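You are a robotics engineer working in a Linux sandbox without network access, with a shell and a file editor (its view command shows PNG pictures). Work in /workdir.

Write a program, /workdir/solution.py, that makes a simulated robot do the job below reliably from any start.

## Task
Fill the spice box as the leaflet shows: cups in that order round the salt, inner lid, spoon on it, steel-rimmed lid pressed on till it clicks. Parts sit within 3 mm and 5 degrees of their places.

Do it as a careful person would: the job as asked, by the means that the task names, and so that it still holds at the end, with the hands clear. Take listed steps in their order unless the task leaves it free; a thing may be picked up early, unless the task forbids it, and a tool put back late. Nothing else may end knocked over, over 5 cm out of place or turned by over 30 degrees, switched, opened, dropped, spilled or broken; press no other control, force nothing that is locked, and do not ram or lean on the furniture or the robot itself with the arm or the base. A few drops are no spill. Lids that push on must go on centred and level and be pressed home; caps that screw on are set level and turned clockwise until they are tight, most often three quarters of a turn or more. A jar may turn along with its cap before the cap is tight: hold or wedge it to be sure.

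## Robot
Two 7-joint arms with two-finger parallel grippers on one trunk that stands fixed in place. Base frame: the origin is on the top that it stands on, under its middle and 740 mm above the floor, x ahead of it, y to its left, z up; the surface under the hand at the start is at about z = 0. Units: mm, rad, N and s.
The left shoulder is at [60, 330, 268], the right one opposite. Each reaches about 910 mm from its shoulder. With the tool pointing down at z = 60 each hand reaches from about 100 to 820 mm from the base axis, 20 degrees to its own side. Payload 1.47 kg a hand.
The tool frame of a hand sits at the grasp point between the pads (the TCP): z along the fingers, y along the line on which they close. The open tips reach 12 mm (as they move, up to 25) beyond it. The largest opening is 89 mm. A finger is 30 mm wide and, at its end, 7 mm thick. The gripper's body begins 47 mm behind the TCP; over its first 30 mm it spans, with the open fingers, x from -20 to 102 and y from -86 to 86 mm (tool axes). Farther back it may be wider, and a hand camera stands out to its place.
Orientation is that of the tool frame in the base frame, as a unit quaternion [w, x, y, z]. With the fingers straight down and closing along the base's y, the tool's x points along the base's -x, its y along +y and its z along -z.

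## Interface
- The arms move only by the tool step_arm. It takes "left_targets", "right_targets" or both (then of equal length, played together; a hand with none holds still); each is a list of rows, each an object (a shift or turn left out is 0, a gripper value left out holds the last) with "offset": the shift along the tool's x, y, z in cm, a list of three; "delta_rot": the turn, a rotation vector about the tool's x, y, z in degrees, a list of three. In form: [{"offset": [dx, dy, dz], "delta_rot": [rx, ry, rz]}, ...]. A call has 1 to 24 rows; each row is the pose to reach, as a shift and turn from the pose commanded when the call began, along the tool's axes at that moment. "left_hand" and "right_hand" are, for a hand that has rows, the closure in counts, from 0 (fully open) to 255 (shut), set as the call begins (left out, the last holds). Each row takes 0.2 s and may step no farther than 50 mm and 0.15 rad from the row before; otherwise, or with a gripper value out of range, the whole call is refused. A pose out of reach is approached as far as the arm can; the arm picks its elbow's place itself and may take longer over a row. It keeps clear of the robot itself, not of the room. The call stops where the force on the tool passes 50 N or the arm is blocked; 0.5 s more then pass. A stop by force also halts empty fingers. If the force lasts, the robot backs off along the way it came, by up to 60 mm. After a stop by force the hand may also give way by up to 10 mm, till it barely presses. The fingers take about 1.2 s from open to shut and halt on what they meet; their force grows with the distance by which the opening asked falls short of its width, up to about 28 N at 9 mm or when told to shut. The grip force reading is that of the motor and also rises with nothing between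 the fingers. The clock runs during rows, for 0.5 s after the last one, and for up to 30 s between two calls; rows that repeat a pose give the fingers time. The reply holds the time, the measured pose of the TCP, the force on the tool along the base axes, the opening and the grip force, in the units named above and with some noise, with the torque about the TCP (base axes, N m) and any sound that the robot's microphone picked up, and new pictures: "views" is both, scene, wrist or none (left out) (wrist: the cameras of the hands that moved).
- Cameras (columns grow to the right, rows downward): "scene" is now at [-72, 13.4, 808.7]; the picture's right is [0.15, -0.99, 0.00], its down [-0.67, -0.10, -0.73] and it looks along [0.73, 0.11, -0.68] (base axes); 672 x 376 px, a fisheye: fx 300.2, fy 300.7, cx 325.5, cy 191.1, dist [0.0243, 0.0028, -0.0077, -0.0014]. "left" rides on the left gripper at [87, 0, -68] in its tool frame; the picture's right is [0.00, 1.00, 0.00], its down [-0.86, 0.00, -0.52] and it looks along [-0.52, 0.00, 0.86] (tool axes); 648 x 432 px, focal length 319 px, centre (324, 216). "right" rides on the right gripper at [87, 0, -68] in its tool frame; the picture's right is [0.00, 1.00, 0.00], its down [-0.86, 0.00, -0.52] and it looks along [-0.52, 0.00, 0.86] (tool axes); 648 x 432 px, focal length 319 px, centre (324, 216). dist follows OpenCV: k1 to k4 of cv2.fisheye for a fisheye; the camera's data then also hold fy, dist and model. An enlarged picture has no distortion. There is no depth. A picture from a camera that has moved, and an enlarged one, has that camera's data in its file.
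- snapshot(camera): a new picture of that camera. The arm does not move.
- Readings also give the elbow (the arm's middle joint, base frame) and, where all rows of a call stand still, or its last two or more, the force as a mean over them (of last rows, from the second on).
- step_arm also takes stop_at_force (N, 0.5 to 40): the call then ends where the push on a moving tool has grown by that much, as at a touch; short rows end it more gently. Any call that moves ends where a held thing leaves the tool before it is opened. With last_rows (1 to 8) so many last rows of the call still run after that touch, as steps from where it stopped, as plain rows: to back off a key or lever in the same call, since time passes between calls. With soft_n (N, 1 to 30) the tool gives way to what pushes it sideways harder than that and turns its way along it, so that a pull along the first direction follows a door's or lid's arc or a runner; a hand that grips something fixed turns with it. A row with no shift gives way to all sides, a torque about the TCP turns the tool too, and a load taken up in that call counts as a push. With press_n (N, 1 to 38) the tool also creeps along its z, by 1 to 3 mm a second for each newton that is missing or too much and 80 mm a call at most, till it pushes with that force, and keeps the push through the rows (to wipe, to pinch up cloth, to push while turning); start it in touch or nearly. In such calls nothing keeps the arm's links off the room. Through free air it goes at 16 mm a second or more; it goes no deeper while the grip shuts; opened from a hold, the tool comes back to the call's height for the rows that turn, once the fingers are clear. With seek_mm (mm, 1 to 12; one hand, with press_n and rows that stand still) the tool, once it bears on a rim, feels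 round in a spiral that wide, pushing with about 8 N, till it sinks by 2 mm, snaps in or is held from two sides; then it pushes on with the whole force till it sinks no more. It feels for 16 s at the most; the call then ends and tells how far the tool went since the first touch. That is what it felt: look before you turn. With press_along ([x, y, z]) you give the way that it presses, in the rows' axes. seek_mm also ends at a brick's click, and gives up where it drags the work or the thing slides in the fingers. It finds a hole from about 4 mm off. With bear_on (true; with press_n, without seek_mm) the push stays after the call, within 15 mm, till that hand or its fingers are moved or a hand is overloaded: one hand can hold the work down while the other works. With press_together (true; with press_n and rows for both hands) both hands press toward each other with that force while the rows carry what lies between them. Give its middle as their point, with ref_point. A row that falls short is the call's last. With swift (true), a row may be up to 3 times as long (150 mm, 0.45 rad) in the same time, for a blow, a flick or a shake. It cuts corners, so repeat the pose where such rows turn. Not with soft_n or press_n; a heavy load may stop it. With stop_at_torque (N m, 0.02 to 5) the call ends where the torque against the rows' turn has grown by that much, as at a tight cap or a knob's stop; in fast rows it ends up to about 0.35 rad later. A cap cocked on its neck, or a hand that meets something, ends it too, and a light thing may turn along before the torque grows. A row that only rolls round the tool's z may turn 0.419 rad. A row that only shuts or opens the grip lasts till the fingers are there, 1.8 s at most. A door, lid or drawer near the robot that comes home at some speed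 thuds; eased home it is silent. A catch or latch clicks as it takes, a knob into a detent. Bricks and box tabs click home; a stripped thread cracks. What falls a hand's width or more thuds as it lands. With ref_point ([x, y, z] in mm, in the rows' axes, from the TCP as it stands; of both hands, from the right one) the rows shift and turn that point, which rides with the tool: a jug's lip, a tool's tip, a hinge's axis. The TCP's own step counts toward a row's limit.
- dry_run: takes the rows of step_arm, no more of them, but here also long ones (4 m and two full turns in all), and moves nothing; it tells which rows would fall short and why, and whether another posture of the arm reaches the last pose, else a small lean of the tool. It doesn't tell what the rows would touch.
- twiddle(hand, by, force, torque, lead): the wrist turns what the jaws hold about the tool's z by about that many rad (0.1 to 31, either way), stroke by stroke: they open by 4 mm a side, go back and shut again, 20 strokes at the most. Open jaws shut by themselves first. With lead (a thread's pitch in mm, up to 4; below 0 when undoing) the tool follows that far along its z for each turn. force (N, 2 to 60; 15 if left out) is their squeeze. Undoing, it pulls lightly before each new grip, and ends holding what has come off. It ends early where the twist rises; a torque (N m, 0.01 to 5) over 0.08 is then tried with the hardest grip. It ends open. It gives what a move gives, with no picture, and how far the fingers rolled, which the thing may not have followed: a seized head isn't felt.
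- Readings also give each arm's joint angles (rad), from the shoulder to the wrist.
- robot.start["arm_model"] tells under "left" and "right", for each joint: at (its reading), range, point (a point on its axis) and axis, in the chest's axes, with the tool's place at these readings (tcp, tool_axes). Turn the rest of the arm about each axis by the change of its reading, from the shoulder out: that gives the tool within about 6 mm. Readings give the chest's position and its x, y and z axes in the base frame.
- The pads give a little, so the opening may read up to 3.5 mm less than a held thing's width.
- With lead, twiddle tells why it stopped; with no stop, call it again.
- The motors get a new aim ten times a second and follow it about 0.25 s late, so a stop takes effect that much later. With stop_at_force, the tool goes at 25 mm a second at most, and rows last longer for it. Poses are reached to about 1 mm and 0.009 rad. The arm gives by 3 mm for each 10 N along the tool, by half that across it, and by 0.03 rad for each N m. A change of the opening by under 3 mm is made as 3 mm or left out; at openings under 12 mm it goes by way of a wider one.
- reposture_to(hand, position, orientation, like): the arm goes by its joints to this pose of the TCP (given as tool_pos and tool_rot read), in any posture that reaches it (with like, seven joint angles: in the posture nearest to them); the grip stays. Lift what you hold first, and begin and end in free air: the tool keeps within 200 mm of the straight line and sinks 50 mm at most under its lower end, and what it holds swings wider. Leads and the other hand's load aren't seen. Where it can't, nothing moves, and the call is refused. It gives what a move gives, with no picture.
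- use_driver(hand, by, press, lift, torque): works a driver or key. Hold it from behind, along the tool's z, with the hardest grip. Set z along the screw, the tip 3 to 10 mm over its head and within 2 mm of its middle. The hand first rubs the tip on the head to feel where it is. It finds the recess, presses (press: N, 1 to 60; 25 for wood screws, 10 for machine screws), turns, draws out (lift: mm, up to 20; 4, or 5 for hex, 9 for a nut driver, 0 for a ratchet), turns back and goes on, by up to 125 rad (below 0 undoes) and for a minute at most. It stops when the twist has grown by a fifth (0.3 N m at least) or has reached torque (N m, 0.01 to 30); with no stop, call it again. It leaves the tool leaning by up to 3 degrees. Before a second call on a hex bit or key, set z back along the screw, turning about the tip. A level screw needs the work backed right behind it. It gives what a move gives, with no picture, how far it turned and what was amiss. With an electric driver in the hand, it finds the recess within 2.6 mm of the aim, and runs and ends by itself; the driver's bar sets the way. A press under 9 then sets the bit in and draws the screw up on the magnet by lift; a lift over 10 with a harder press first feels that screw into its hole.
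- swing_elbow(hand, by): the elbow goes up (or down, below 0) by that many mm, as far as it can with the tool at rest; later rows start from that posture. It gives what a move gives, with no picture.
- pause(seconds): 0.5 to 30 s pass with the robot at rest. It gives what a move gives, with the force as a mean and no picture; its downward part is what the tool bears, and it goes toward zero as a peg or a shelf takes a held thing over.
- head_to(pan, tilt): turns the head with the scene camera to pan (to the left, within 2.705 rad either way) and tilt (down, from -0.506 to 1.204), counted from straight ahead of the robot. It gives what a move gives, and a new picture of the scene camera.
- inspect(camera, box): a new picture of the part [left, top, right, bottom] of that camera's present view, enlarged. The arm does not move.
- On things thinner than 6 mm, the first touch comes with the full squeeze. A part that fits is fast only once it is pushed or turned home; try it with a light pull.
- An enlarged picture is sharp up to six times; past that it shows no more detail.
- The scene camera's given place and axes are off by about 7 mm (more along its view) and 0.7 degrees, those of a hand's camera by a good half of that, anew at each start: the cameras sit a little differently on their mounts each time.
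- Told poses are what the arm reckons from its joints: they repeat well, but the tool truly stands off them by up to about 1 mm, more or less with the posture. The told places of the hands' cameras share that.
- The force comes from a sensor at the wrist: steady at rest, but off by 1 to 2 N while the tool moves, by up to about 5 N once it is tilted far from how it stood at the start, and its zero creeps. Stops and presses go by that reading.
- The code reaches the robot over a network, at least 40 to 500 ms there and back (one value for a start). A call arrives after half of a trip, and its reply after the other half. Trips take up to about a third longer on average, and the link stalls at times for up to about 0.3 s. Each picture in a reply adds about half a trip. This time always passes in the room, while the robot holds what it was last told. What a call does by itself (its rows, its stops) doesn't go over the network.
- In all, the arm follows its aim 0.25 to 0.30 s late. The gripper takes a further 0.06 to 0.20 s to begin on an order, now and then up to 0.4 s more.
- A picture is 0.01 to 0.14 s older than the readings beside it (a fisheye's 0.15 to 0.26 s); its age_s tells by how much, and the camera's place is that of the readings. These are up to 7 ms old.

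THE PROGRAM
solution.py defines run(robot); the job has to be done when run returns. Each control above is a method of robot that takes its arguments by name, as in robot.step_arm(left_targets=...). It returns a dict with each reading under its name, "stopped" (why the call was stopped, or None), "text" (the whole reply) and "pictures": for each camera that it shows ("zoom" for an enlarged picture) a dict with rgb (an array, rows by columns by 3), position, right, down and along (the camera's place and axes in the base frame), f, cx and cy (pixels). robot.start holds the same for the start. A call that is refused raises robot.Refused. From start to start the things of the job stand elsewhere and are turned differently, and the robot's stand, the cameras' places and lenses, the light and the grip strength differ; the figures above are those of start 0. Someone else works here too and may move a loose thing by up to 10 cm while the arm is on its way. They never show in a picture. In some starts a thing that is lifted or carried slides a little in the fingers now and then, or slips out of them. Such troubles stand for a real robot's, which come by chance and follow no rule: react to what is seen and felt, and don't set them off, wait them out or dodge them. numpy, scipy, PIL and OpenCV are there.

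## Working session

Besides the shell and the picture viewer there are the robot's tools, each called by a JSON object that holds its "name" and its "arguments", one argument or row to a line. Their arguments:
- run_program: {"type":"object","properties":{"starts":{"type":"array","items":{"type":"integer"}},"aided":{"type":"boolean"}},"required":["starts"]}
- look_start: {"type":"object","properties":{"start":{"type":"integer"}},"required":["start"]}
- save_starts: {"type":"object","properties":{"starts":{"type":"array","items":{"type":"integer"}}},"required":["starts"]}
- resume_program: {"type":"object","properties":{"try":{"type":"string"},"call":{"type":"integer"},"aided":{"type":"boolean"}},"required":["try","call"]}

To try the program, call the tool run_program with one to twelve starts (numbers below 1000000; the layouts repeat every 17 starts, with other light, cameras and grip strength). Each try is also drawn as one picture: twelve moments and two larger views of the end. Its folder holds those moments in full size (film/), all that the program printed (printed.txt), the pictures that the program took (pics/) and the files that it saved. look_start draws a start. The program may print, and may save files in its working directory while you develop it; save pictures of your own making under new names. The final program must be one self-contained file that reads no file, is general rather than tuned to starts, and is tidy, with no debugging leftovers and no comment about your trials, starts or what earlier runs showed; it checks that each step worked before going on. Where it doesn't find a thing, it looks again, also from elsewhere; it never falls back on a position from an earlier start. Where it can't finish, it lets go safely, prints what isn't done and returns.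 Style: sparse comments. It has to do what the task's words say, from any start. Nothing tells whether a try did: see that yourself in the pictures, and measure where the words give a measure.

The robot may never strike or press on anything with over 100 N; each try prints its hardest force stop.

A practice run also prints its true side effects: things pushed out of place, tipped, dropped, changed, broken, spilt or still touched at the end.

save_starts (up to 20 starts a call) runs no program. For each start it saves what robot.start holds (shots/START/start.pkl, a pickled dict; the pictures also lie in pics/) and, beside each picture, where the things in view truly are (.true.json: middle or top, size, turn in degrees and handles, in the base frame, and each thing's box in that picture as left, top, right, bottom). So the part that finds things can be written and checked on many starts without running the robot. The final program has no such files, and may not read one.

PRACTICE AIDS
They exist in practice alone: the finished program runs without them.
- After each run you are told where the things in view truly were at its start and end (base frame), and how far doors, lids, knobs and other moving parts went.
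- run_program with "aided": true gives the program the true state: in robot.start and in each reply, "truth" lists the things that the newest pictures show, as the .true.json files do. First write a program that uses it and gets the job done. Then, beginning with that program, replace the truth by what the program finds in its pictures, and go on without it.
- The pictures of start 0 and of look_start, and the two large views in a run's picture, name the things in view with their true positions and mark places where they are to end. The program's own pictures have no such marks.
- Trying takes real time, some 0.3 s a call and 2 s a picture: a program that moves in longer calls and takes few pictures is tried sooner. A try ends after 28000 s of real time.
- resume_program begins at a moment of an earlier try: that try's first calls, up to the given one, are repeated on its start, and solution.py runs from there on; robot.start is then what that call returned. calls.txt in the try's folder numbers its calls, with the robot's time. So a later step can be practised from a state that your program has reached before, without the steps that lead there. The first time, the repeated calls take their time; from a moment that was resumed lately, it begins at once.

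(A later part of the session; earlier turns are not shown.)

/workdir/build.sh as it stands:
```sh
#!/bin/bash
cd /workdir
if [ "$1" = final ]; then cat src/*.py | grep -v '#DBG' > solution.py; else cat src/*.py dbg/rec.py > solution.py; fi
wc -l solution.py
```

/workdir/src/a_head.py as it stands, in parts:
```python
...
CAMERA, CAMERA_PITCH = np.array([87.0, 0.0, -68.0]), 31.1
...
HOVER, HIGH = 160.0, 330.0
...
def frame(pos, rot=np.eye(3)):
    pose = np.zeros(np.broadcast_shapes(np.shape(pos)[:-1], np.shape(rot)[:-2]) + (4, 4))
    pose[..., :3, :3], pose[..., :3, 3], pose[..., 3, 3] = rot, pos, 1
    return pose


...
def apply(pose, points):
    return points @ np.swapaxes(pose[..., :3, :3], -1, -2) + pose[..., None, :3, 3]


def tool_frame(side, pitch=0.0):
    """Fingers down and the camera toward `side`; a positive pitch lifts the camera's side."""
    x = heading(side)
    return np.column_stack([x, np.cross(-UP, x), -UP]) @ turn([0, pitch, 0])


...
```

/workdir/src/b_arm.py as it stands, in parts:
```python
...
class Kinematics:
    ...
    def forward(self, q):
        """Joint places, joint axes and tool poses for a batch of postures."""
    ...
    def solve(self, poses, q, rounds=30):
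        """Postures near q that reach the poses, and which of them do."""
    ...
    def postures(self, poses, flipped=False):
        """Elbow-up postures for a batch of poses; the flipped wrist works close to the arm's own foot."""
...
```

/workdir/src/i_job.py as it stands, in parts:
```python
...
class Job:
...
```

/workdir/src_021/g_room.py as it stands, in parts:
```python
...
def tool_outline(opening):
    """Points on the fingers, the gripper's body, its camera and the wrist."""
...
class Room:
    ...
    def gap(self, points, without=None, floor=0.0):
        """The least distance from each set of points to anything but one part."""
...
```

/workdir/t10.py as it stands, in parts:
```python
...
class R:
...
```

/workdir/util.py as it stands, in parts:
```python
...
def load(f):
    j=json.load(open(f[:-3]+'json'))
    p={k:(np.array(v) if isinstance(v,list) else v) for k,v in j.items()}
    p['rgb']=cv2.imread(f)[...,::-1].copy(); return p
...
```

```bash
cd /workdir && cat src/f_hand.py src/g_room.py src/h_plan.py; cat t52.py; cat t10.py | head -60
```

```text
# ---------------------------------------------------------------- hands

def finger_solids(opening):
    """Corners of the fingers and their links, in the tool's frame."""
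    tip, gap = tip_reach(opening), opening / 2
    finger = [[x, gap + y, z] for x in (-16, 16) for y, z in ((-1, tip + 1), (8, tip + 1), (15, tip - 12), (15, tip - 42), (-1, tip - 42))]
    link = [[x, y, z] for x in (-15, 15) for y, z in ((gap - 2, tip - 36), (gap + 26, tip - 36), (gap + 42, -50), (10, -55))]
    return [np.array(solid) * [1, side, 1] for solid in (finger, link) for side in (1, -1)]


class Hand:
    def __init__(self, robot, name):
        self.robot, self.name = robot, name
        start = robot.start
        self.kin = Kinematics(start['arm_model'][name], np.array(start['chest position']), start['chest axes'])
        self.mount = np.zeros(6)
        self.clicked = False
        self.read(start)

    def read(self, reply):
        w, x, y, z = reply[self.name + '_tool_rot']
        self.pose = frame(reply[self.name + '_tool_pos'], Rotation.from_quat([x, y, z, w]).as_matrix())
        self.q = np.array(reply[self.name + '_joint angles'])
        self.width = reply[self.name + '_grip_width']
        self.reply = reply
        self.clicked |= any(line.startswith('heard') and ('snap' in line or 'click' in line)
                            for line in reply.get('text', '').splitlines())
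        return reply

    def rows(self, poses):
        local = np.linalg.inv(self.pose) @ poses
        return {self.name + '_targets': [{'offset': (p[:3, 3] / 10).tolist(), 'delta_rot': turn_of(p[:3, :3]).tolist()}
                                         for p in local]}

    def reaches(self, poses):
        return 'fall short' not in self.robot.dry_run(**self.rows(poses))['text']

    def follow(self, poses, step=45.0, opening=None, **options):
        """Goes through the poses in straight lines; gives the reason if it was stopped."""
        dense, last = [], self.pose
        for pose in poses:
            shift, spin = pose[:3, 3] - last[:3, 3], turn_of(pose[:3, :3] @ last[:3, :3].T)
            count = int(max(np.linalg.norm(shift) / step, np.linalg.norm(spin) / 7.5)) + 1
            dense += [frame(last[:3, 3] + t * shift, turn(t * spin) @ last[:3, :3]) for t in np.arange(1, count + 1) / count]
            last = pose
        if opening is not None:
            options[self.name + '_hand'] = int(np.clip((88.7 - opening) / 0.349, 0, 255))
        for part in np.array_split(np.array(dense), (len(dense) + 21) // 22):
            if self.read(self.robot.step_arm(**self.rows(part), **options))['stopped']:
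                return self.reply['stopped']

    def grip(self, opening):
        self.follow([self.pose], opening=opening)

    def jump(self, pose, like):
        x, y, z, w = Rotation.from_matrix(pose[:3, :3]).as_quat().tolist()
        self.read(self.robot.reposture_to(hand=self.name, position=pose[:3, 3].tolist(), orientation=[w, x, y, z],
                                          like=like.tolist()))

    def view(self, picture):
        return View(picture, self.mount, [apply(self.pose, solid) for solid in finger_solids(self.width)])

    def look(self):
        return self.view(self.robot.snapshot(camera=self.name)['pictures'][self.name])

    def zoom(self, view, point, radius):
        half = np.clip(radius * view.scale(point), view.size[1] / 12, view.size[1] / 2) * view.size / view.size[1]
        middle = np.clip(view.project(point), half, view.size - half)
        box = np.rint(np.r_[middle - half, middle + half]).astype(int).tolist()
        return self.view(self.robot.inspect(camera=self.name, box=box)['pictures']['zoom'])


# ---------------------------------------------------------------- the table

def tool_outline(opening):
    """Points on the fingers, the gripper's body, its camera and the wrist."""
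    finger = finger_solids(opening)
    body = [[x, side * y, z] for side in (1, -1) for x, y, z in
            ((102, 22, -52), (102, 22, -85), (60, 30, -50), (-38, 30, -100), (0, 50, -130), (-50, 0, -200), (50, 0, -200),
             (0, 50, -220), (-45, 0, -290), (45, 0, -290), (0, 45, -290), (0, opening / 2 + 8, tip_reach(opening) + 1))]
    return np.vstack(finger + [body])


class Room:
    """Where things stand. Until the leaflet is found, all the air that it could fill counts as taken."""

    def __init__(self, shoulders):
        self.fixed = [[*shoulder[:2], COLUMN, 330] for shoulder in shoulders] + [[0, 0, MAST, 900]]
        self.box = self.leaflet = None
        self.parts, self.free = [], np.zeros((0, 3))

    def map_out(self, views):
        """Finds the leaflet's front edge and the bare parts of the board."""
        plans = [Plan(view, 5, TABLE_MIDDLE, TABLE_HALF, 4.0) for view in views]
        seen = np.maximum(sum(plan.clear for plan in plans), 1)
        pale = sum((2 * plan.pale - 1) * plan.clear for plan in plans) / seen
        blue = sum((plan.rgb[..., 2] > 1.25 * plan.rgb[..., 0]) * plan.clear for plan in plans) / seen
        offsets = 4.0 * np.stack(np.meshgrid(*[np.arange(-70, 71)] * 2, [0]), -1)[:, :, 0]
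        found = []
        for angle in range(-30, 31, 3):
            deep, wide = offsets @ heading(angle), abs(offsets @ heading(angle + 90))
            kernel = (abs(deep) < 30) * (wide < 260) * np.where((deep > 0) & (wide < LEAFLET_HALF), 1.0, -1.0)
            score = cv2.filter2D(pale, -1, kernel / abs(kernel).sum(), borderType=cv2.BORDER_CONSTANT)
            found.append(plans[0].best(score) + (angle,))
        value, at, angle = max(found, key=lambda f: f[0])
        print('leaflet', round(value, 2), at, angle)  #DBG
        if value > 0.4:
            self.leaflet = frame(at * [1, 1, 0], turn(angle * UP))
        bare = cv2.distanceTransform((blue > 0.8).astype(np.uint8), cv2.DIST_L2, 3) * 4 > 45
        self.free = plans[0].grid[::5, ::5][bare[::5, ::5]] * [1, 1, 0] + BOARD * UP

    def leaflet_gap(self, points):
        """The distance to the leaflet or to the wall behind it."""
        if self.leaflet is None:
            return points[..., 2] - LEAFLET_HEIGHT
        deep, wide, high = np.moveaxis(apply(np.linalg.inv(self.leaflet), points), -1, 0)
        face = (high * LEAFLET_DEPTH - deep * LEAFLET_HEIGHT) / np.hypot(LEAFLET_DEPTH, LEAFLET_HEIGHT)
        return np.minimum(np.max([face, abs(wide) - LEAFLET_HALF - 10, high - LEAFLET_HEIGHT], 0) - 5, LEAFLET_DEPTH + 10 - deep)

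    def gap(self, points, without=None, floor=0.0):
        """The least distance from each set of points to anything but one part."""
        posts = self.fixed + [post for part in self.parts if part is not without for post in part.posts()]
        gaps = [self.leaflet_gap(points), 3 * (points[..., 2] - floor)]
        if self.box is not None:
            posts = posts + [[*self.box[:2], BOX_RADIUS, self.box[2] + TRAY]]
            out = flat(points - self.box[:3])
            gaps.append(np.max([BOX_INSIDE - out, out - BOX_RADIUS - 3, points[..., 2] - self.box[2] - BOX_HEIGHT], 0))
        gaps += [np.maximum(flat(points - [x, y, 0]) - radius, points[..., 2] - top) for x, y, radius, top in posts]
        return np.min(gaps, 0).min(-1)

    def free_spots(self, part):
        """A few bare places near a part, with room all round."""
        room = self.gap(self.free[:, None] + UP, part, -1e3) if len(self.free) else np.zeros(0)
        spots = self.free[room > 0]
        posts = np.array(self.fixed + [[*self.box[:2], BOX_RADIUS, 0]]
                         + [post for other in self.parts if other is not part for post in other.posts()])
        room = (flat(spots[:, None] - posts[:, :3]) - posts[:, 2]).min(1)
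        chosen = []
        for k in np.argsort(flat(spots - part.pos) / 8 - np.minimum(room, 85)):
            if room[k] > 45 and all(flat(spots[k] - other) > 60 for other in chosen):
                chosen.append(spots[k])
        return chosen[:5]


# ---------------------------------------------------------------- planning

Move = namedtuple('Move', 'cost hand posture hover grasp path place setting')
CARRY = 80.0  # height of a carried part's underside


def over(setting, place, part):
    """The tool pose above a setting from which the part is lowered."""
    return shifted(setting, (CARRY - apply(place, part.outline())[..., 2].min(-1))[..., None] * UP)


def holds(room, hands, part):
    """Ways to take a part, as (cost, hand, posture, hover, grasp), the easiest of each arm and wrist posture."""
    grips, costs = part.grips()
    grasps = part.pose @ grips
    lean = between(grasps[:, :3, 2], -UP)
    hovers = backed(grasps, np.maximum(HOVER - grasps[:, 2, 3], 90) / np.cos(np.radians(np.minimum(lean, 60))))
    points = np.concatenate([apply(poses, tool_outline(part.opening))
                             for poses in (grasps, backed(grasps, 20), backed(grasps, 50), hovers)], 1)
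    if part.skim:
        points[..., 2] = np.maximum(points[..., 2], part.lowest + part.skim)
    gap = room.gap(points, part)
    keep = (gap > 2) & (lean < 56)
    for missed in part.missed:
        costs = costs + 5 * (flat(grasps[:, :3, 3] - missed[:3, 3]) < 7) * (abs(grasps[:, :3, 1] @ missed[:3, 1]) > 0.9)
    costs = (costs + lean / 30 + np.clip(1 - gap / 16, 0, 1) * 4)[keep]
    grasps, hovers = grasps[keep], hovers[keep]
    for hand, flipped in itertools.product(hands, (False, True)):
        if not keep.any() or flat(part.pos - hand.kin.shoulder) > (260 if flipped else 850):
            continue
        crowded = sum(np.interp(flat(part.pos - other.kin.shoulder), [180, 190, 220, 240], [15, 3, 3, 0])
                      for other in hands if other is not hand)
        low, down = hand.kin.postures(grasps, flipped)
        high, up = hand.kin.solve(hovers, low)
        cost = costs + hand.kin.strain(low) + hand.kin.strain(high) / 2 + flat(part.pos - hand.kin.shoulder) / 500 + crowded
        yield hand, [(cost[k], high[k], hovers[k], grasps[k]) for k in np.argsort(cost) if down[k] and up[k]]


def moves(room, hand, options, count, part, settings):
    """Whole moves that follow from the first few useful ways to take a part; settings(grip) lists (cost, place, tool pose)."""
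    paired = ((option, list(settings(np.linalg.inv(part.pose) @ option[3]))) for option in options)
    rows = [(cost + extra, posture, hover, grasp, place, setting, long_way)
            for (cost, posture, hover, grasp), ends in itertools.islice(filter(lambda pair: pair[1], paired), count)
            for extra, place, setting in ends for long_way in (0, 1)]
    if not rows:
        return []
    cost, postures, hovers, grasps, places, ends, long_way = map(np.array, zip(*rows))
    lifted = backed(grasps, max(CARRY - part.lowest, 25) / -grasps[:, 2, 2])
    paths = np.concatenate([lifted[:, None], hand.kin.paths(lifted, over(ends, places, part), long_way)], 1)
    q, alive, worst = postures.copy(), np.arange(len(rows)), np.zeros(len(rows))
    for poses in [*paths.swapaxes(0, 1), ends]:
        q[alive], ok = hand.kin.solve(poses[alive], q[alive], 12)
        alive = alive[ok]
        if not len(alive):
            return []
        worst[alive] = np.maximum(worst[alive], hand.kin.strain(q[alive]))
    cost += worst + hand.kin.strain(q) / 2 + abs(q - postures)[:, 6] / 6
    found = []
    for k in alive[np.argsort(cost[alive])][:40]:
        held = np.vstack([tool_outline(part.width), apply(np.linalg.inv(grasps[k]) @ part.pose, part.outline())])
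        if room.gap(apply(paths[k], held), part).min() > 4:
            found.append(Move(cost[k], hand, postures[k], hovers[k], grasps[k], paths[k], places[k], ends[k]))
    return found
from dev import *
import os
for s in sorted(map(int,os.listdir('shots'))):
    st=pickle.load(open(f'shots/{s}/start.pkl','rb'))
    print(s,s%17,*[f"{np.round(st[h+'_tool_pos']).astype(int)} {np.round(st[h+'_joint angles'],1)}" for h in ('left','right')],np.round(st['chest position']), np.round(st['left_tool_rot'],1), np.round(st['right_tool_rot'],1))
from dev import *
import json
class R:
    Refused=RuntimeError
NAMES={'flat inner lid':InnerLid,'deep window lid':OuterLid,'brass spice spoon':Spoon}
def truth(s):
    T={}
    for c in ['scene','left','right']:
        for t in json.load(open(f'shots/{s}/pics/000_{c}.true.json'))['things']: T[t['name']]=t
    return T
def setup(s):
    r=R(); r.start=pickle.load(open(f'shots/{s}/start.pkl','rb')); j=Job(r); T=truth(s)
    b=T['round spice box']['centre']; j.room.box=np.array([b[0],b[1],12,0.]); l=T['spice box leaflet']['centre']; j.room.leaflet=frame([l[0]-96,l[1],0])
    by=T['blue work board']['centre'][1]
    j.room.free=np.array([[x,y,12] for x in range(245,500,20) for y in np.arange(by-385,by+385,20)],float)
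    for n,t in T.items():
        c=np.array(t['centre'],float)
        if n in NAMES:
            p=[o for o in j.others if isinstance(o,NAMES[n])][0]; p.pose=frame([c[0],c[1],20 if 'spoon' in n else 12],turn(-90*UP))
        elif 'cup' in n:
            p=Cup('salt' in n); p.name=n[:-4]; d=180 if c[0]<200 else 0 if c[0]>540 else 90*np.sign(c[1]-by)
            if t['tilt']>60: d=175 if c[1]>0 else -85
            p.pose=frame(c,turn(t['tilt']*heading(d+90))); j.cups.append(p)
    j.room.parts=j.cups+[o for o in j.others if o.pose is not None]
    return j
if __name__=='__main__':
  for s in map(int,sys.argv[1:]):
    j=setup(s); P={p.name:p for p in j.room.parts}
    for n in j.steps():
        if n not in P: print(s,n,'unknown'); continue
        t=time.time(); p=P[n]
        m=next(iter(j.plans(p,None)),None)
        r=min(flat(p.pos-h.kin.shoulder) for h in j.hands)
        if m is None: print(s,n,'NONE',p.pos,r)
        elif m[1].cost>6 or not m[0]:
            f,m=m; print(s,n[:6],f'r{r:.0f} t{p.tilt:.0f}',f,m.hand.name,round(m.cost,1),'side',round(float(wrap(side_of(m.grasp)-bearing(p.pos-m.hand.kin.shoulder)))),'lean',round(between(m.grasp[:3,2],-UP)),m.posture.round(1),round(time.time()-t,1))
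        p.pose=j.home(p); j.placed.append(p)
```

```bash
cd /workdir && sed -n 295,320p src/i_job.py; cat src/c_view.py src/d_things.py
```

```text
    def settings_at_home(self, part, grip):
        place = self.home(part)
        tool, out = place @ grip, bearing(place[:3, 3] - self.room.box[:3])
        if isinstance(part, Spoon):
            sides = [(0, side_of(tool))]
        elif isinstance(part, Cup) and not part.big:
            sides = [(way / 120 + abs(off) / 30, out + way + off) for way in (0, 180) for off in (0, -12, 12)]
        else:
            sides = [(0, side) for side in range(0, 360, 30)]
        for cost, side in sides:
            setting = turned(tool, place[:3, 3], side - side_of(tool))
            gap = self.gap_below(part, setting)
            if gap < CUP_HOLD + 5.5 and between(setting[:3, 2], -UP) < 26:
                yield cost + max(gap - CUP_HOLD, 0) / 3, place, setting

    def settings_aside(self, part, grip, spots, tilts):
        """Ways to leave a part on a bare spot, tilted so that the hand leans less."""
        outline, along = tool_outline(part.opening), grip[:3, 2]
        for (rank, spot), tilt in itertools.product(enumerate(spots), tilts):
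            if abs(between(along, -UP) - tilt) > 62 or tilt and between(along, -UP) < 30:
                continue
            rot = turn(tilt * unit(np.cross(along + 0.01 * grip[:3, 0], -UP)))
            place = frame(spot - (part.outline() @ rot[2]).min() * UP, rot)
            lift = max(BOARD + 3.5 - apply(place @ grip, outline)[:, 2].min(), 0)
            if lift > part.drop:
                continue


# ---------------------------------------------------------------- pictures

def circle(centre, radius, count):
    """A curve: points and tangents, side by side."""
    angles = np.arange(count) * 360 / count
    return np.hstack([centre + radius * heading(angles), heading(angles + 90)])


def segment(a, b, count):
    return np.hstack([np.linspace(a, b, count + 2)[1:-1], np.tile(unit(b - a), (count, 1))])


def sample(image, uv, order=1):
    if image.ndim == 3:
        return np.stack([sample(image[..., c], uv, order) for c in range(image.shape[2])], -1)
    return map_coordinates(image, [uv[..., 1], uv[..., 0]], order=order, mode='constant')


def edge_field(image, blur):
    """Direction of the local edges as a doubled angle, of length near 1 wherever there is an edge."""
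    image = cv2.GaussianBlur(np.sqrt(image + 4), (0, 0), blur)
    gy, gx = np.gradient(image, axis=(0, 1))
    parts = np.dstack([(gx * gx - gy * gy).sum(2), (2 * gx * gy).sum(2), (gx * gx + gy * gy).sum(2)])
    parts = cv2.GaussianBlur(parts, (0, 0), blur)
    return parts[..., :2] / (parts[..., 2:] + 0.03 / blur ** 2)


class View:
    """A hand camera's picture; `mount` is the hand's running estimate of its camera's mounting error."""

    def __init__(self, picture, mount, solids=()):
        self.rgb = picture['rgb'].astype(np.float32)
        self.smooth = cv2.GaussianBlur(self.rgb, (0, 0), 0.7)
        self.size = np.array(self.rgb.shape[1::-1])
        self.f = picture['f']
        self.middle = np.array([picture['cx'], picture['cy']]) - 0.5
        self.told = np.array(picture['position'], float)
        self.told_axes = np.column_stack([picture[k] for k in ('right', 'down', 'along')])
        self.mount = mount
        self.clear = np.zeros(self.rgb.shape[:2], np.uint8)
        self.clear[2:-2, 2:-2] = 1
        for solid in solids:
            self.hide(solid)

    @property
    def eye(self):
        return self.told + self.told_axes @ self.mount[:3]

    @property
    def axes(self):
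        return self.told_axes @ turn(self.mount[3:])

    def project(self, points):
        d = (points - self.eye) @ self.axes
        return self.middle + self.f * d[..., :2] / np.maximum(d[..., 2:], 1)

    def ray(self, uv):
        uv = (np.asarray(uv) - self.middle) / self.f
        return np.concatenate([uv, np.ones_like(uv[..., :1])], -1) @ self.axes.T

    def onto(self, points, z):
        """Where the lines of sight through the points meet the level z."""
        d = points - self.eye
        return self.eye + d * (z - self.eye[2]) / d[..., 2:]

    def scale(self, point):
        return self.f / ((point - self.eye) @ self.axes[:, 2])

    def hide(self, solid):
        solid = solid[(solid - self.eye) @ self.axes[:, 2] > 15]
        if len(solid) > 2:
            cv2.fillConvexPoly(self.clear, cv2.convexHull(self.project(solid).astype(np.int32)), 0)

    def shows(self, points):
        return sample(self.clear, self.project(points), 0) > 0

    def across(self, curve):
        """A curve's pixels and the unit normals there (outward for a circle that faces the camera)."""
        uv = self.project(curve[:, :3])
        along = unit(self.project(curve[:, :3] + 0.1 * curve[:, 3:]) - uv)
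        return uv, along[:, ::-1] * [-1, 1]


class Plan:
    """A view redrawn as a map at the level z, rows along y and columns along x."""

    def __init__(self, view, z, middle, half, cell, blur=1.0):
        self.view, self.z, self.cell = view, z, cell
        self.origin = np.asarray(middle)[:2] - half
        size = (2 * np.broadcast_to(half, 2) / cell).astype(int) + 1
        self.grid = self.place(np.stack(np.meshgrid(*map(np.arange, size)), -1))
        uv = view.project(self.grid).astype(np.float32)
        shrink = abs(view.scale(np.r_[middle[:2], z])) * cell
        image = cv2.GaussianBlur(view.rgb, (0, 0), min(0.4 * shrink, 6)) if shrink > 1.5 else view.rgb
        self.rgb = cv2.remap(image, uv, None, cv2.INTER_LINEAR, borderMode=cv2.BORDER_REPLICATE)
        self.clear = cv2.remap(view.clear, uv, None, cv2.INTER_NEAREST).astype(np.float32)
        self.field = edge_field(self.rgb, blur) * self.clear[..., None]

    @property
    def pale(self):
        return self.rgb.min(2) > 0.78 * self.rgb.max(2)

    def place(self, index):
        xy = self.origin + np.asarray(index) * self.cell
        return np.concatenate([xy, np.full_like(xy[..., :1], self.z, float)], -1)

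    def match(self, curve, anchor, least=0.7):
        """How well the curve follows edges when its anchor is moved to each cell."""
        at = self.view.onto(curve[:, :3], self.z)[:, :2]
        along = unit(self.view.onto(curve[:, :3] + 0.1 * curve[:, 3:], self.z)[:, :2] - at)
        index = np.rint((at - anchor[:2]) / self.cell).astype(int)
        reach = min(abs(index).max(), 400)
        index = np.clip(index, -reach, reach) + reach
        kernel = np.zeros((2 * reach + 1, 2 * reach + 1, 3), np.float32)
        weights = np.c_[along[:, 1] ** 2 - along[:, 0] ** 2, -2 * along.prod(1), np.ones(len(at))]
        np.add.at(kernel, (index[:, 1], index[:, 0]), weights / len(at))
        c, s, seen = (cv2.filter2D(layer, -1, kernel[..., k], borderType=cv2.BORDER_CONSTANT)
                      for k, layer in enumerate((self.field[..., 0], self.field[..., 1], self.clear)))
        return (c + s) / np.maximum(seen, least)

    def mean(self, layer, radius):
        n = int(radius / self.cell)
        disc = (np.hypot(*np.mgrid[-n:n + 1, -n:n + 1]) <= n + 0.3).astype(np.float32)
        seen = cv2.filter2D(self.clear, -1, disc, borderType=cv2.BORDER_CONSTANT)
        total = cv2.filter2D((layer * self.clear).astype(np.float32), -1, disc, borderType=cv2.BORDER_CONSTANT)
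        return total / np.maximum(seen, 0.5 * disc.sum())

    def best(self, score):
        row, column = np.unravel_index(score.argmax(), score.shape)
        return score[row, column], self.grid[row, column]

    def peaks(self, score, least, apart):
        top = (score >= maximum_filter(score, int(2 * apart / self.cell) + 1)) & (score > least)
        return sorted(zip(score[top], self.grid[top]), key=lambda peak: -peak[0])


def find_edges(view, curve, kind, reach):
    """Searches `reach` mm to both sides of a curve.

    kind 0: any step; -1 or 1: darker or brighter outward; between 0 and 1: a pale line of that half width."""
    uv, normal = view.across(curve)
    scale = view.scale(curve[:, :3])
    width = np.maximum(reach * scale, 1.6)
    steps = np.linspace(-1, 1, 33)
    offsets = width[:, None] * steps

    def slope(shift):
        at = uv[:, None] + (offsets + shift)[..., None] * normal[:, None]
        gap = np.maximum(0.6, width / 20)[:, None, None] * normal[:, None]
        return np.sqrt(sample(view.smooth, at + gap) + 4) - np.sqrt(sample(view.smooth, at - gap) + 4)

    line = (kind > 0) & (kind < 1)
    half = np.where(line, np.maximum(kind * scale, 0.9), 0)[:, None]
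    outer = slope(half)
    response = np.where((kind == 0)[:, None], np.sqrt((outer ** 2).mean(2)), outer.mean(2) * kind[:, None])
    if line.any():
        response[line] = ((slope(-half) - outer) @ [0.2, 0.35, 0.45])[line]
    response = gaussian_filter1d(response, 0.8, axis=1)
    rows = np.arange(len(uv))
    peak = (response >= np.roll(response, 1, 1)) & (response >= np.roll(response, -1, 1))
    k = (peak * response / (abs(response) + 0.5) * (1 - 0.4 * steps ** 2)).argmax(1)
    inside = (k > 0) & (k < len(steps) - 1)
    k = np.clip(k, 1, len(steps) - 2)
    a, b, c = (response[rows, k + i] for i in (-1, 0, 1))
    offset = (steps[k] + np.clip((a - c) / np.minimum(a - 2 * b + c, -1e-6) / 2, -1, 1) / 16) * width
    return uv + offset[:, None] * normal, normal / scale[:, None], inside & (b > 0.12)


def support(view, curve, kind, facing):
    """Which points of a curve lie on an edge, and which are in sight."""
    sight = facing & view.shows(curve[:, :3])
    uv, normal, good = find_edges(view, curve, kind, 1.3)
    gap = ((view.project(curve[:, :3]) - uv) * normal).sum(1)
    return sight & good & (abs(gap) < np.maximum(0.5, 0.7 * np.linalg.norm(normal, axis=1))), sight


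def agreement(seen, part=slice(None), least=0.35):
    agree, sight = seen[0][part], seen[1][part]
    return agree.sum() / max(sight.sum(), least * len(sight))


def fit(views, model, start, spread, reaches):
    """Moves a model's parameters till its curves lie on the edges in the views.

    model(x, view) gives the curve, the kind of each edge and which points face the camera."""
    x = np.array(start, float)
    stiff = 1 / np.square(spread)
    for reach in reaches:
        found = []
        for view in views:
            curve, kind, facing = model(x, view)
            uv, normal, good = find_edges(view, curve, kind, reach)
            found.append((view, uv, normal * (good & facing & view.shows(curve[:, :3]))[:, None]))

        def gaps(y):
            return np.concatenate([((view.project(model(y, view)[0][:, :3]) - uv) * normal).sum(1)
                                   for view, uv, normal in found])

        now = gaps(x)
        jac = np.array([gaps(x + 0.01 * e) - now for e in np.eye(len(x))]).T / 0.01
        step = np.zeros(len(x))
        for _ in range(6):
            weighted = jac.T / (max(0.15, reach / 6) ** 2 + (now + jac @ step) ** 2) / 4
            step = -np.linalg.solve(weighted @ jac + np.diag(stiff), weighted @ now + stiff * (x - start))
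        x += step
    return x


# ---------------------------------------------------------------- the box

def wells(box):
    """Middles of the eight wells of the ring and of the salt's, at the tray's level; box is x, y, foot, turn."""
    out = heading(box[3] + 45 * np.arange(8))
    return np.r_[WELL_RING * out, [[0, 0, 0]]] + box[:3] + TRAY * UP


def box_curves(box, view, filled=()):
    """The rim's far side, the edges of the empty wells and the rims of the cups in the others."""
    eye, top = view.eye, box[:3] + BOX_HEIGHT * UP
    rim = circle(top, BOX_RADIUS, 144)
    far = np.sum(unit(rim[:, :3] - eye) * unit(rim[:, :3] - top), 1) > 0.08
    curves, kinds = [rim], [np.zeros(144)]
    tops = wells(box) + (SEAT + CUP_HEIGHT - TRAY) * UP
    for k, well in enumerate(wells(box)):
        big = k == 8
        curves.append(circle(tops[k], rim_radius(big), 32) if k in filled
                      else circle(well, WELL_RADIUS + 6 * big, 32))
        kinds.append(np.full(32, RIM_HALF if k in filled else 0))
    inner = np.vstack(curves[1:])[:, :3]
    open_to_sky = flat(view.onto(inner, top[2]) - top) < BOX_RADIUS - 3
    for k in filled:
        behind = flat(view.onto(inner, tops[k, 2]) - tops[k]) < rim_radius(k == 8) + 2
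        open_to_sky &= ~behind | (np.arange(len(inner)) // 32 == k)
    return np.vstack(curves), np.concatenate(kinds), np.r_[far, open_to_sky]


def fit_box(view, box, filled=(), reach=2.5, lift=0.3):
    reaches = [r for r in (7, 5, 3.5, 2.5) if r <= reach] + [1.5, 1.0]
    box = fit([view], lambda x, view: box_curves(x, view, filled), box, [20, 20, lift, 10], reaches)
    seen = support(view, *box_curves(box, view, filled))
    return min(agreement(seen, slice(144), 0.2), agreement(seen, slice(144, None), 0.2)), box


def find_box(view, filled=(), near=None, levels=(0,)):
    """The box in a view, as (quality, box). `near` is a former box: the search and the turn keep close to it."""
    middle, half = (TABLE_MIDDLE, TABLE_HALF) if near is None else (near[:2], 240)
    places = []
    for level in levels:
        plan = Plan(view, BOARD + BOX_HEIGHT + level, middle, half, 2.0)
        anchor = np.r_[middle, plan.z]
        score = plan.match(circle(anchor, BOX_RADIUS, 240), anchor, 0.5)
        places += [(value, at, BOARD + level) for value, at in plan.peaks(score, 0.15, 12)[:3]]
    best = 0.0, None
    for _, at, foot in sorted(places, key=lambda p: -p[0])[:8]:
        tray = Plan(view, foot + TRAY, at, 125, 1.0, 1.3)
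        guesses = []
        for angle in np.arange(-22.5, 22.5, 3) + (0 if near is None else near[3]):
            curve, _, facing = box_curves(np.r_[at[:2], foot, angle], view, filled)
            facing[:144] = False
            value, place = tray.best(tray.match(curve[facing], at, 0.4) * (flat(tray.grid - at) < 10))
            guesses.append((value, np.r_[place[:2], foot, angle]))
        guess = max(guesses, key=lambda g: g[0])[1]
        best = max(best, fit_box(view, guess, filled, 3.5, 3.0 if len(levels) > 1 else 0.5), key=lambda f: f[0])
        if best[0] > 0.6:
            break
    return best


def calibrate(views, box):
    """Fits a camera's mounting error to several views of the empty box; gives (quality, box)."""
    mount = views[0].mount
    found = [find_box(view, near=box, levels=LEVELS) for view in views]
    marks = [(view, view.project(wells(b))) for view, (quality, b) in zip(views, found) if quality > 0.5]
    if len(marks) < 3:
        return 0.0, box
    start, spread = np.r_[box[[0, 1, 3]], np.zeros(6)], np.array([50, 50, 20, 4, 4, 6, 0.4, 0.4, 0.4])

    def unpack(x):
        mount[:] = x[3:]
        return np.r_[x[:2], BOARD, x[2]]

    def misfit(x):
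        places = wells(unpack(x))
        return np.concatenate([(view.project(places) - uv).ravel() / 2 for view, uv in marks] + [(x - start) / spread])

    views = [view for view, _ in marks]
    x = least_squares(misfit, start).x
    box = unpack(fit(views, lambda x, view: box_curves(unpack(x), view), x, spread / 4, [2.5, 1.5, 1.0, 1.0]))
    return min(agreement(support(view, *box_curves(box, view))) for view in views), box
```

```bash
cd /workdir && cat dev.py; ./build.sh >/dev/null; cat > t53.py <<'EOF'
from dev import *
from t10 import R
import os
for s in sorted(map(int,os.listdir('shots'))):
    r=R(); r.start=pickle.load(open(f'shots/{s}/start.pkl','rb')); j=Job(r)
    out=[]
    for hand in j.hands:
        side=np.sign(hand.kin.shoulder[1])
        pose=hand.pose.copy(); q=hand.q[None]
        for z in np.linspace(pose[2,3],max(pose[2,3],HIGH),8):
            pose[2,3]=z; q,ok=hand.kin.solve(pose[None],q)
        for name,goal in (('park',frame([250, side * 500, HIGH], tool_frame(side * 45))),('look',frame(np.array([350,side*220,480])-tool_frame(-90*side,CAMERA_PITCH)@CAMERA,tool_frame(-90*side,CAMERA_PITCH)))):
            (p,),_=hand.kin.postures(goal[None])
            _, _, tcp, rot = hand.kin.forward(np.linspace(q[0], p, 25))
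            gaps = j.room.gap(apply(frame(tcp, rot), tool_outline(hand.width)))
            out.append(round(gaps.min()))
    if min(out)<25: print(s,s%17,out,*[f"{h.pose[:3,3].round()} {h.q.round(1)} {r.start[h.name+'_elbow']}" for h in j.hands])
EOF
python t53.py; head -8 runs/023_start183/calls.txt
```

```text
import glob,pickle,time,sys
for _f in sorted(glob.glob('/workdir/src/*.py')): exec(compile(open(_f).read(),_f,'exec'))
np.set_printoptions(precision=2,suppress=True,linewidth=170)
def datasets(sel=None):
    for f in sorted(glob.glob('/workdir/runs/0[01][09]_start*/data.pkl')):
        s=int(f.split('start')[1].split('/')[0])
        if sel is None or s in sel: yield s,pickle.load(open(f,'rb'))
def fs(pos,rot,opening=88.7):
    return [apply(frame(pos,rot),s) for s in finger_solids(opening)]
183 13 [51, 85, -69, -70] [373. 274. 364.] [ 1.4 -0.9 -0.7  2.1 -0.5  1.7 -2.3] [63.9, 533.0, 485.2] [ 550. -331.  216.] [-1.3  0.8  1.7  1.9 -0.8  1.4 -2.6] [165.9, -517.0, 473.9]
1 1.2 s step_arm
2 3.8 s reposture_to
3 3.9 s snapshot
4 4.3 s inspect
5 4.6 s inspect
6 7.6 s inspect
7 8.0 s inspect
8 11.2 s inspect
```

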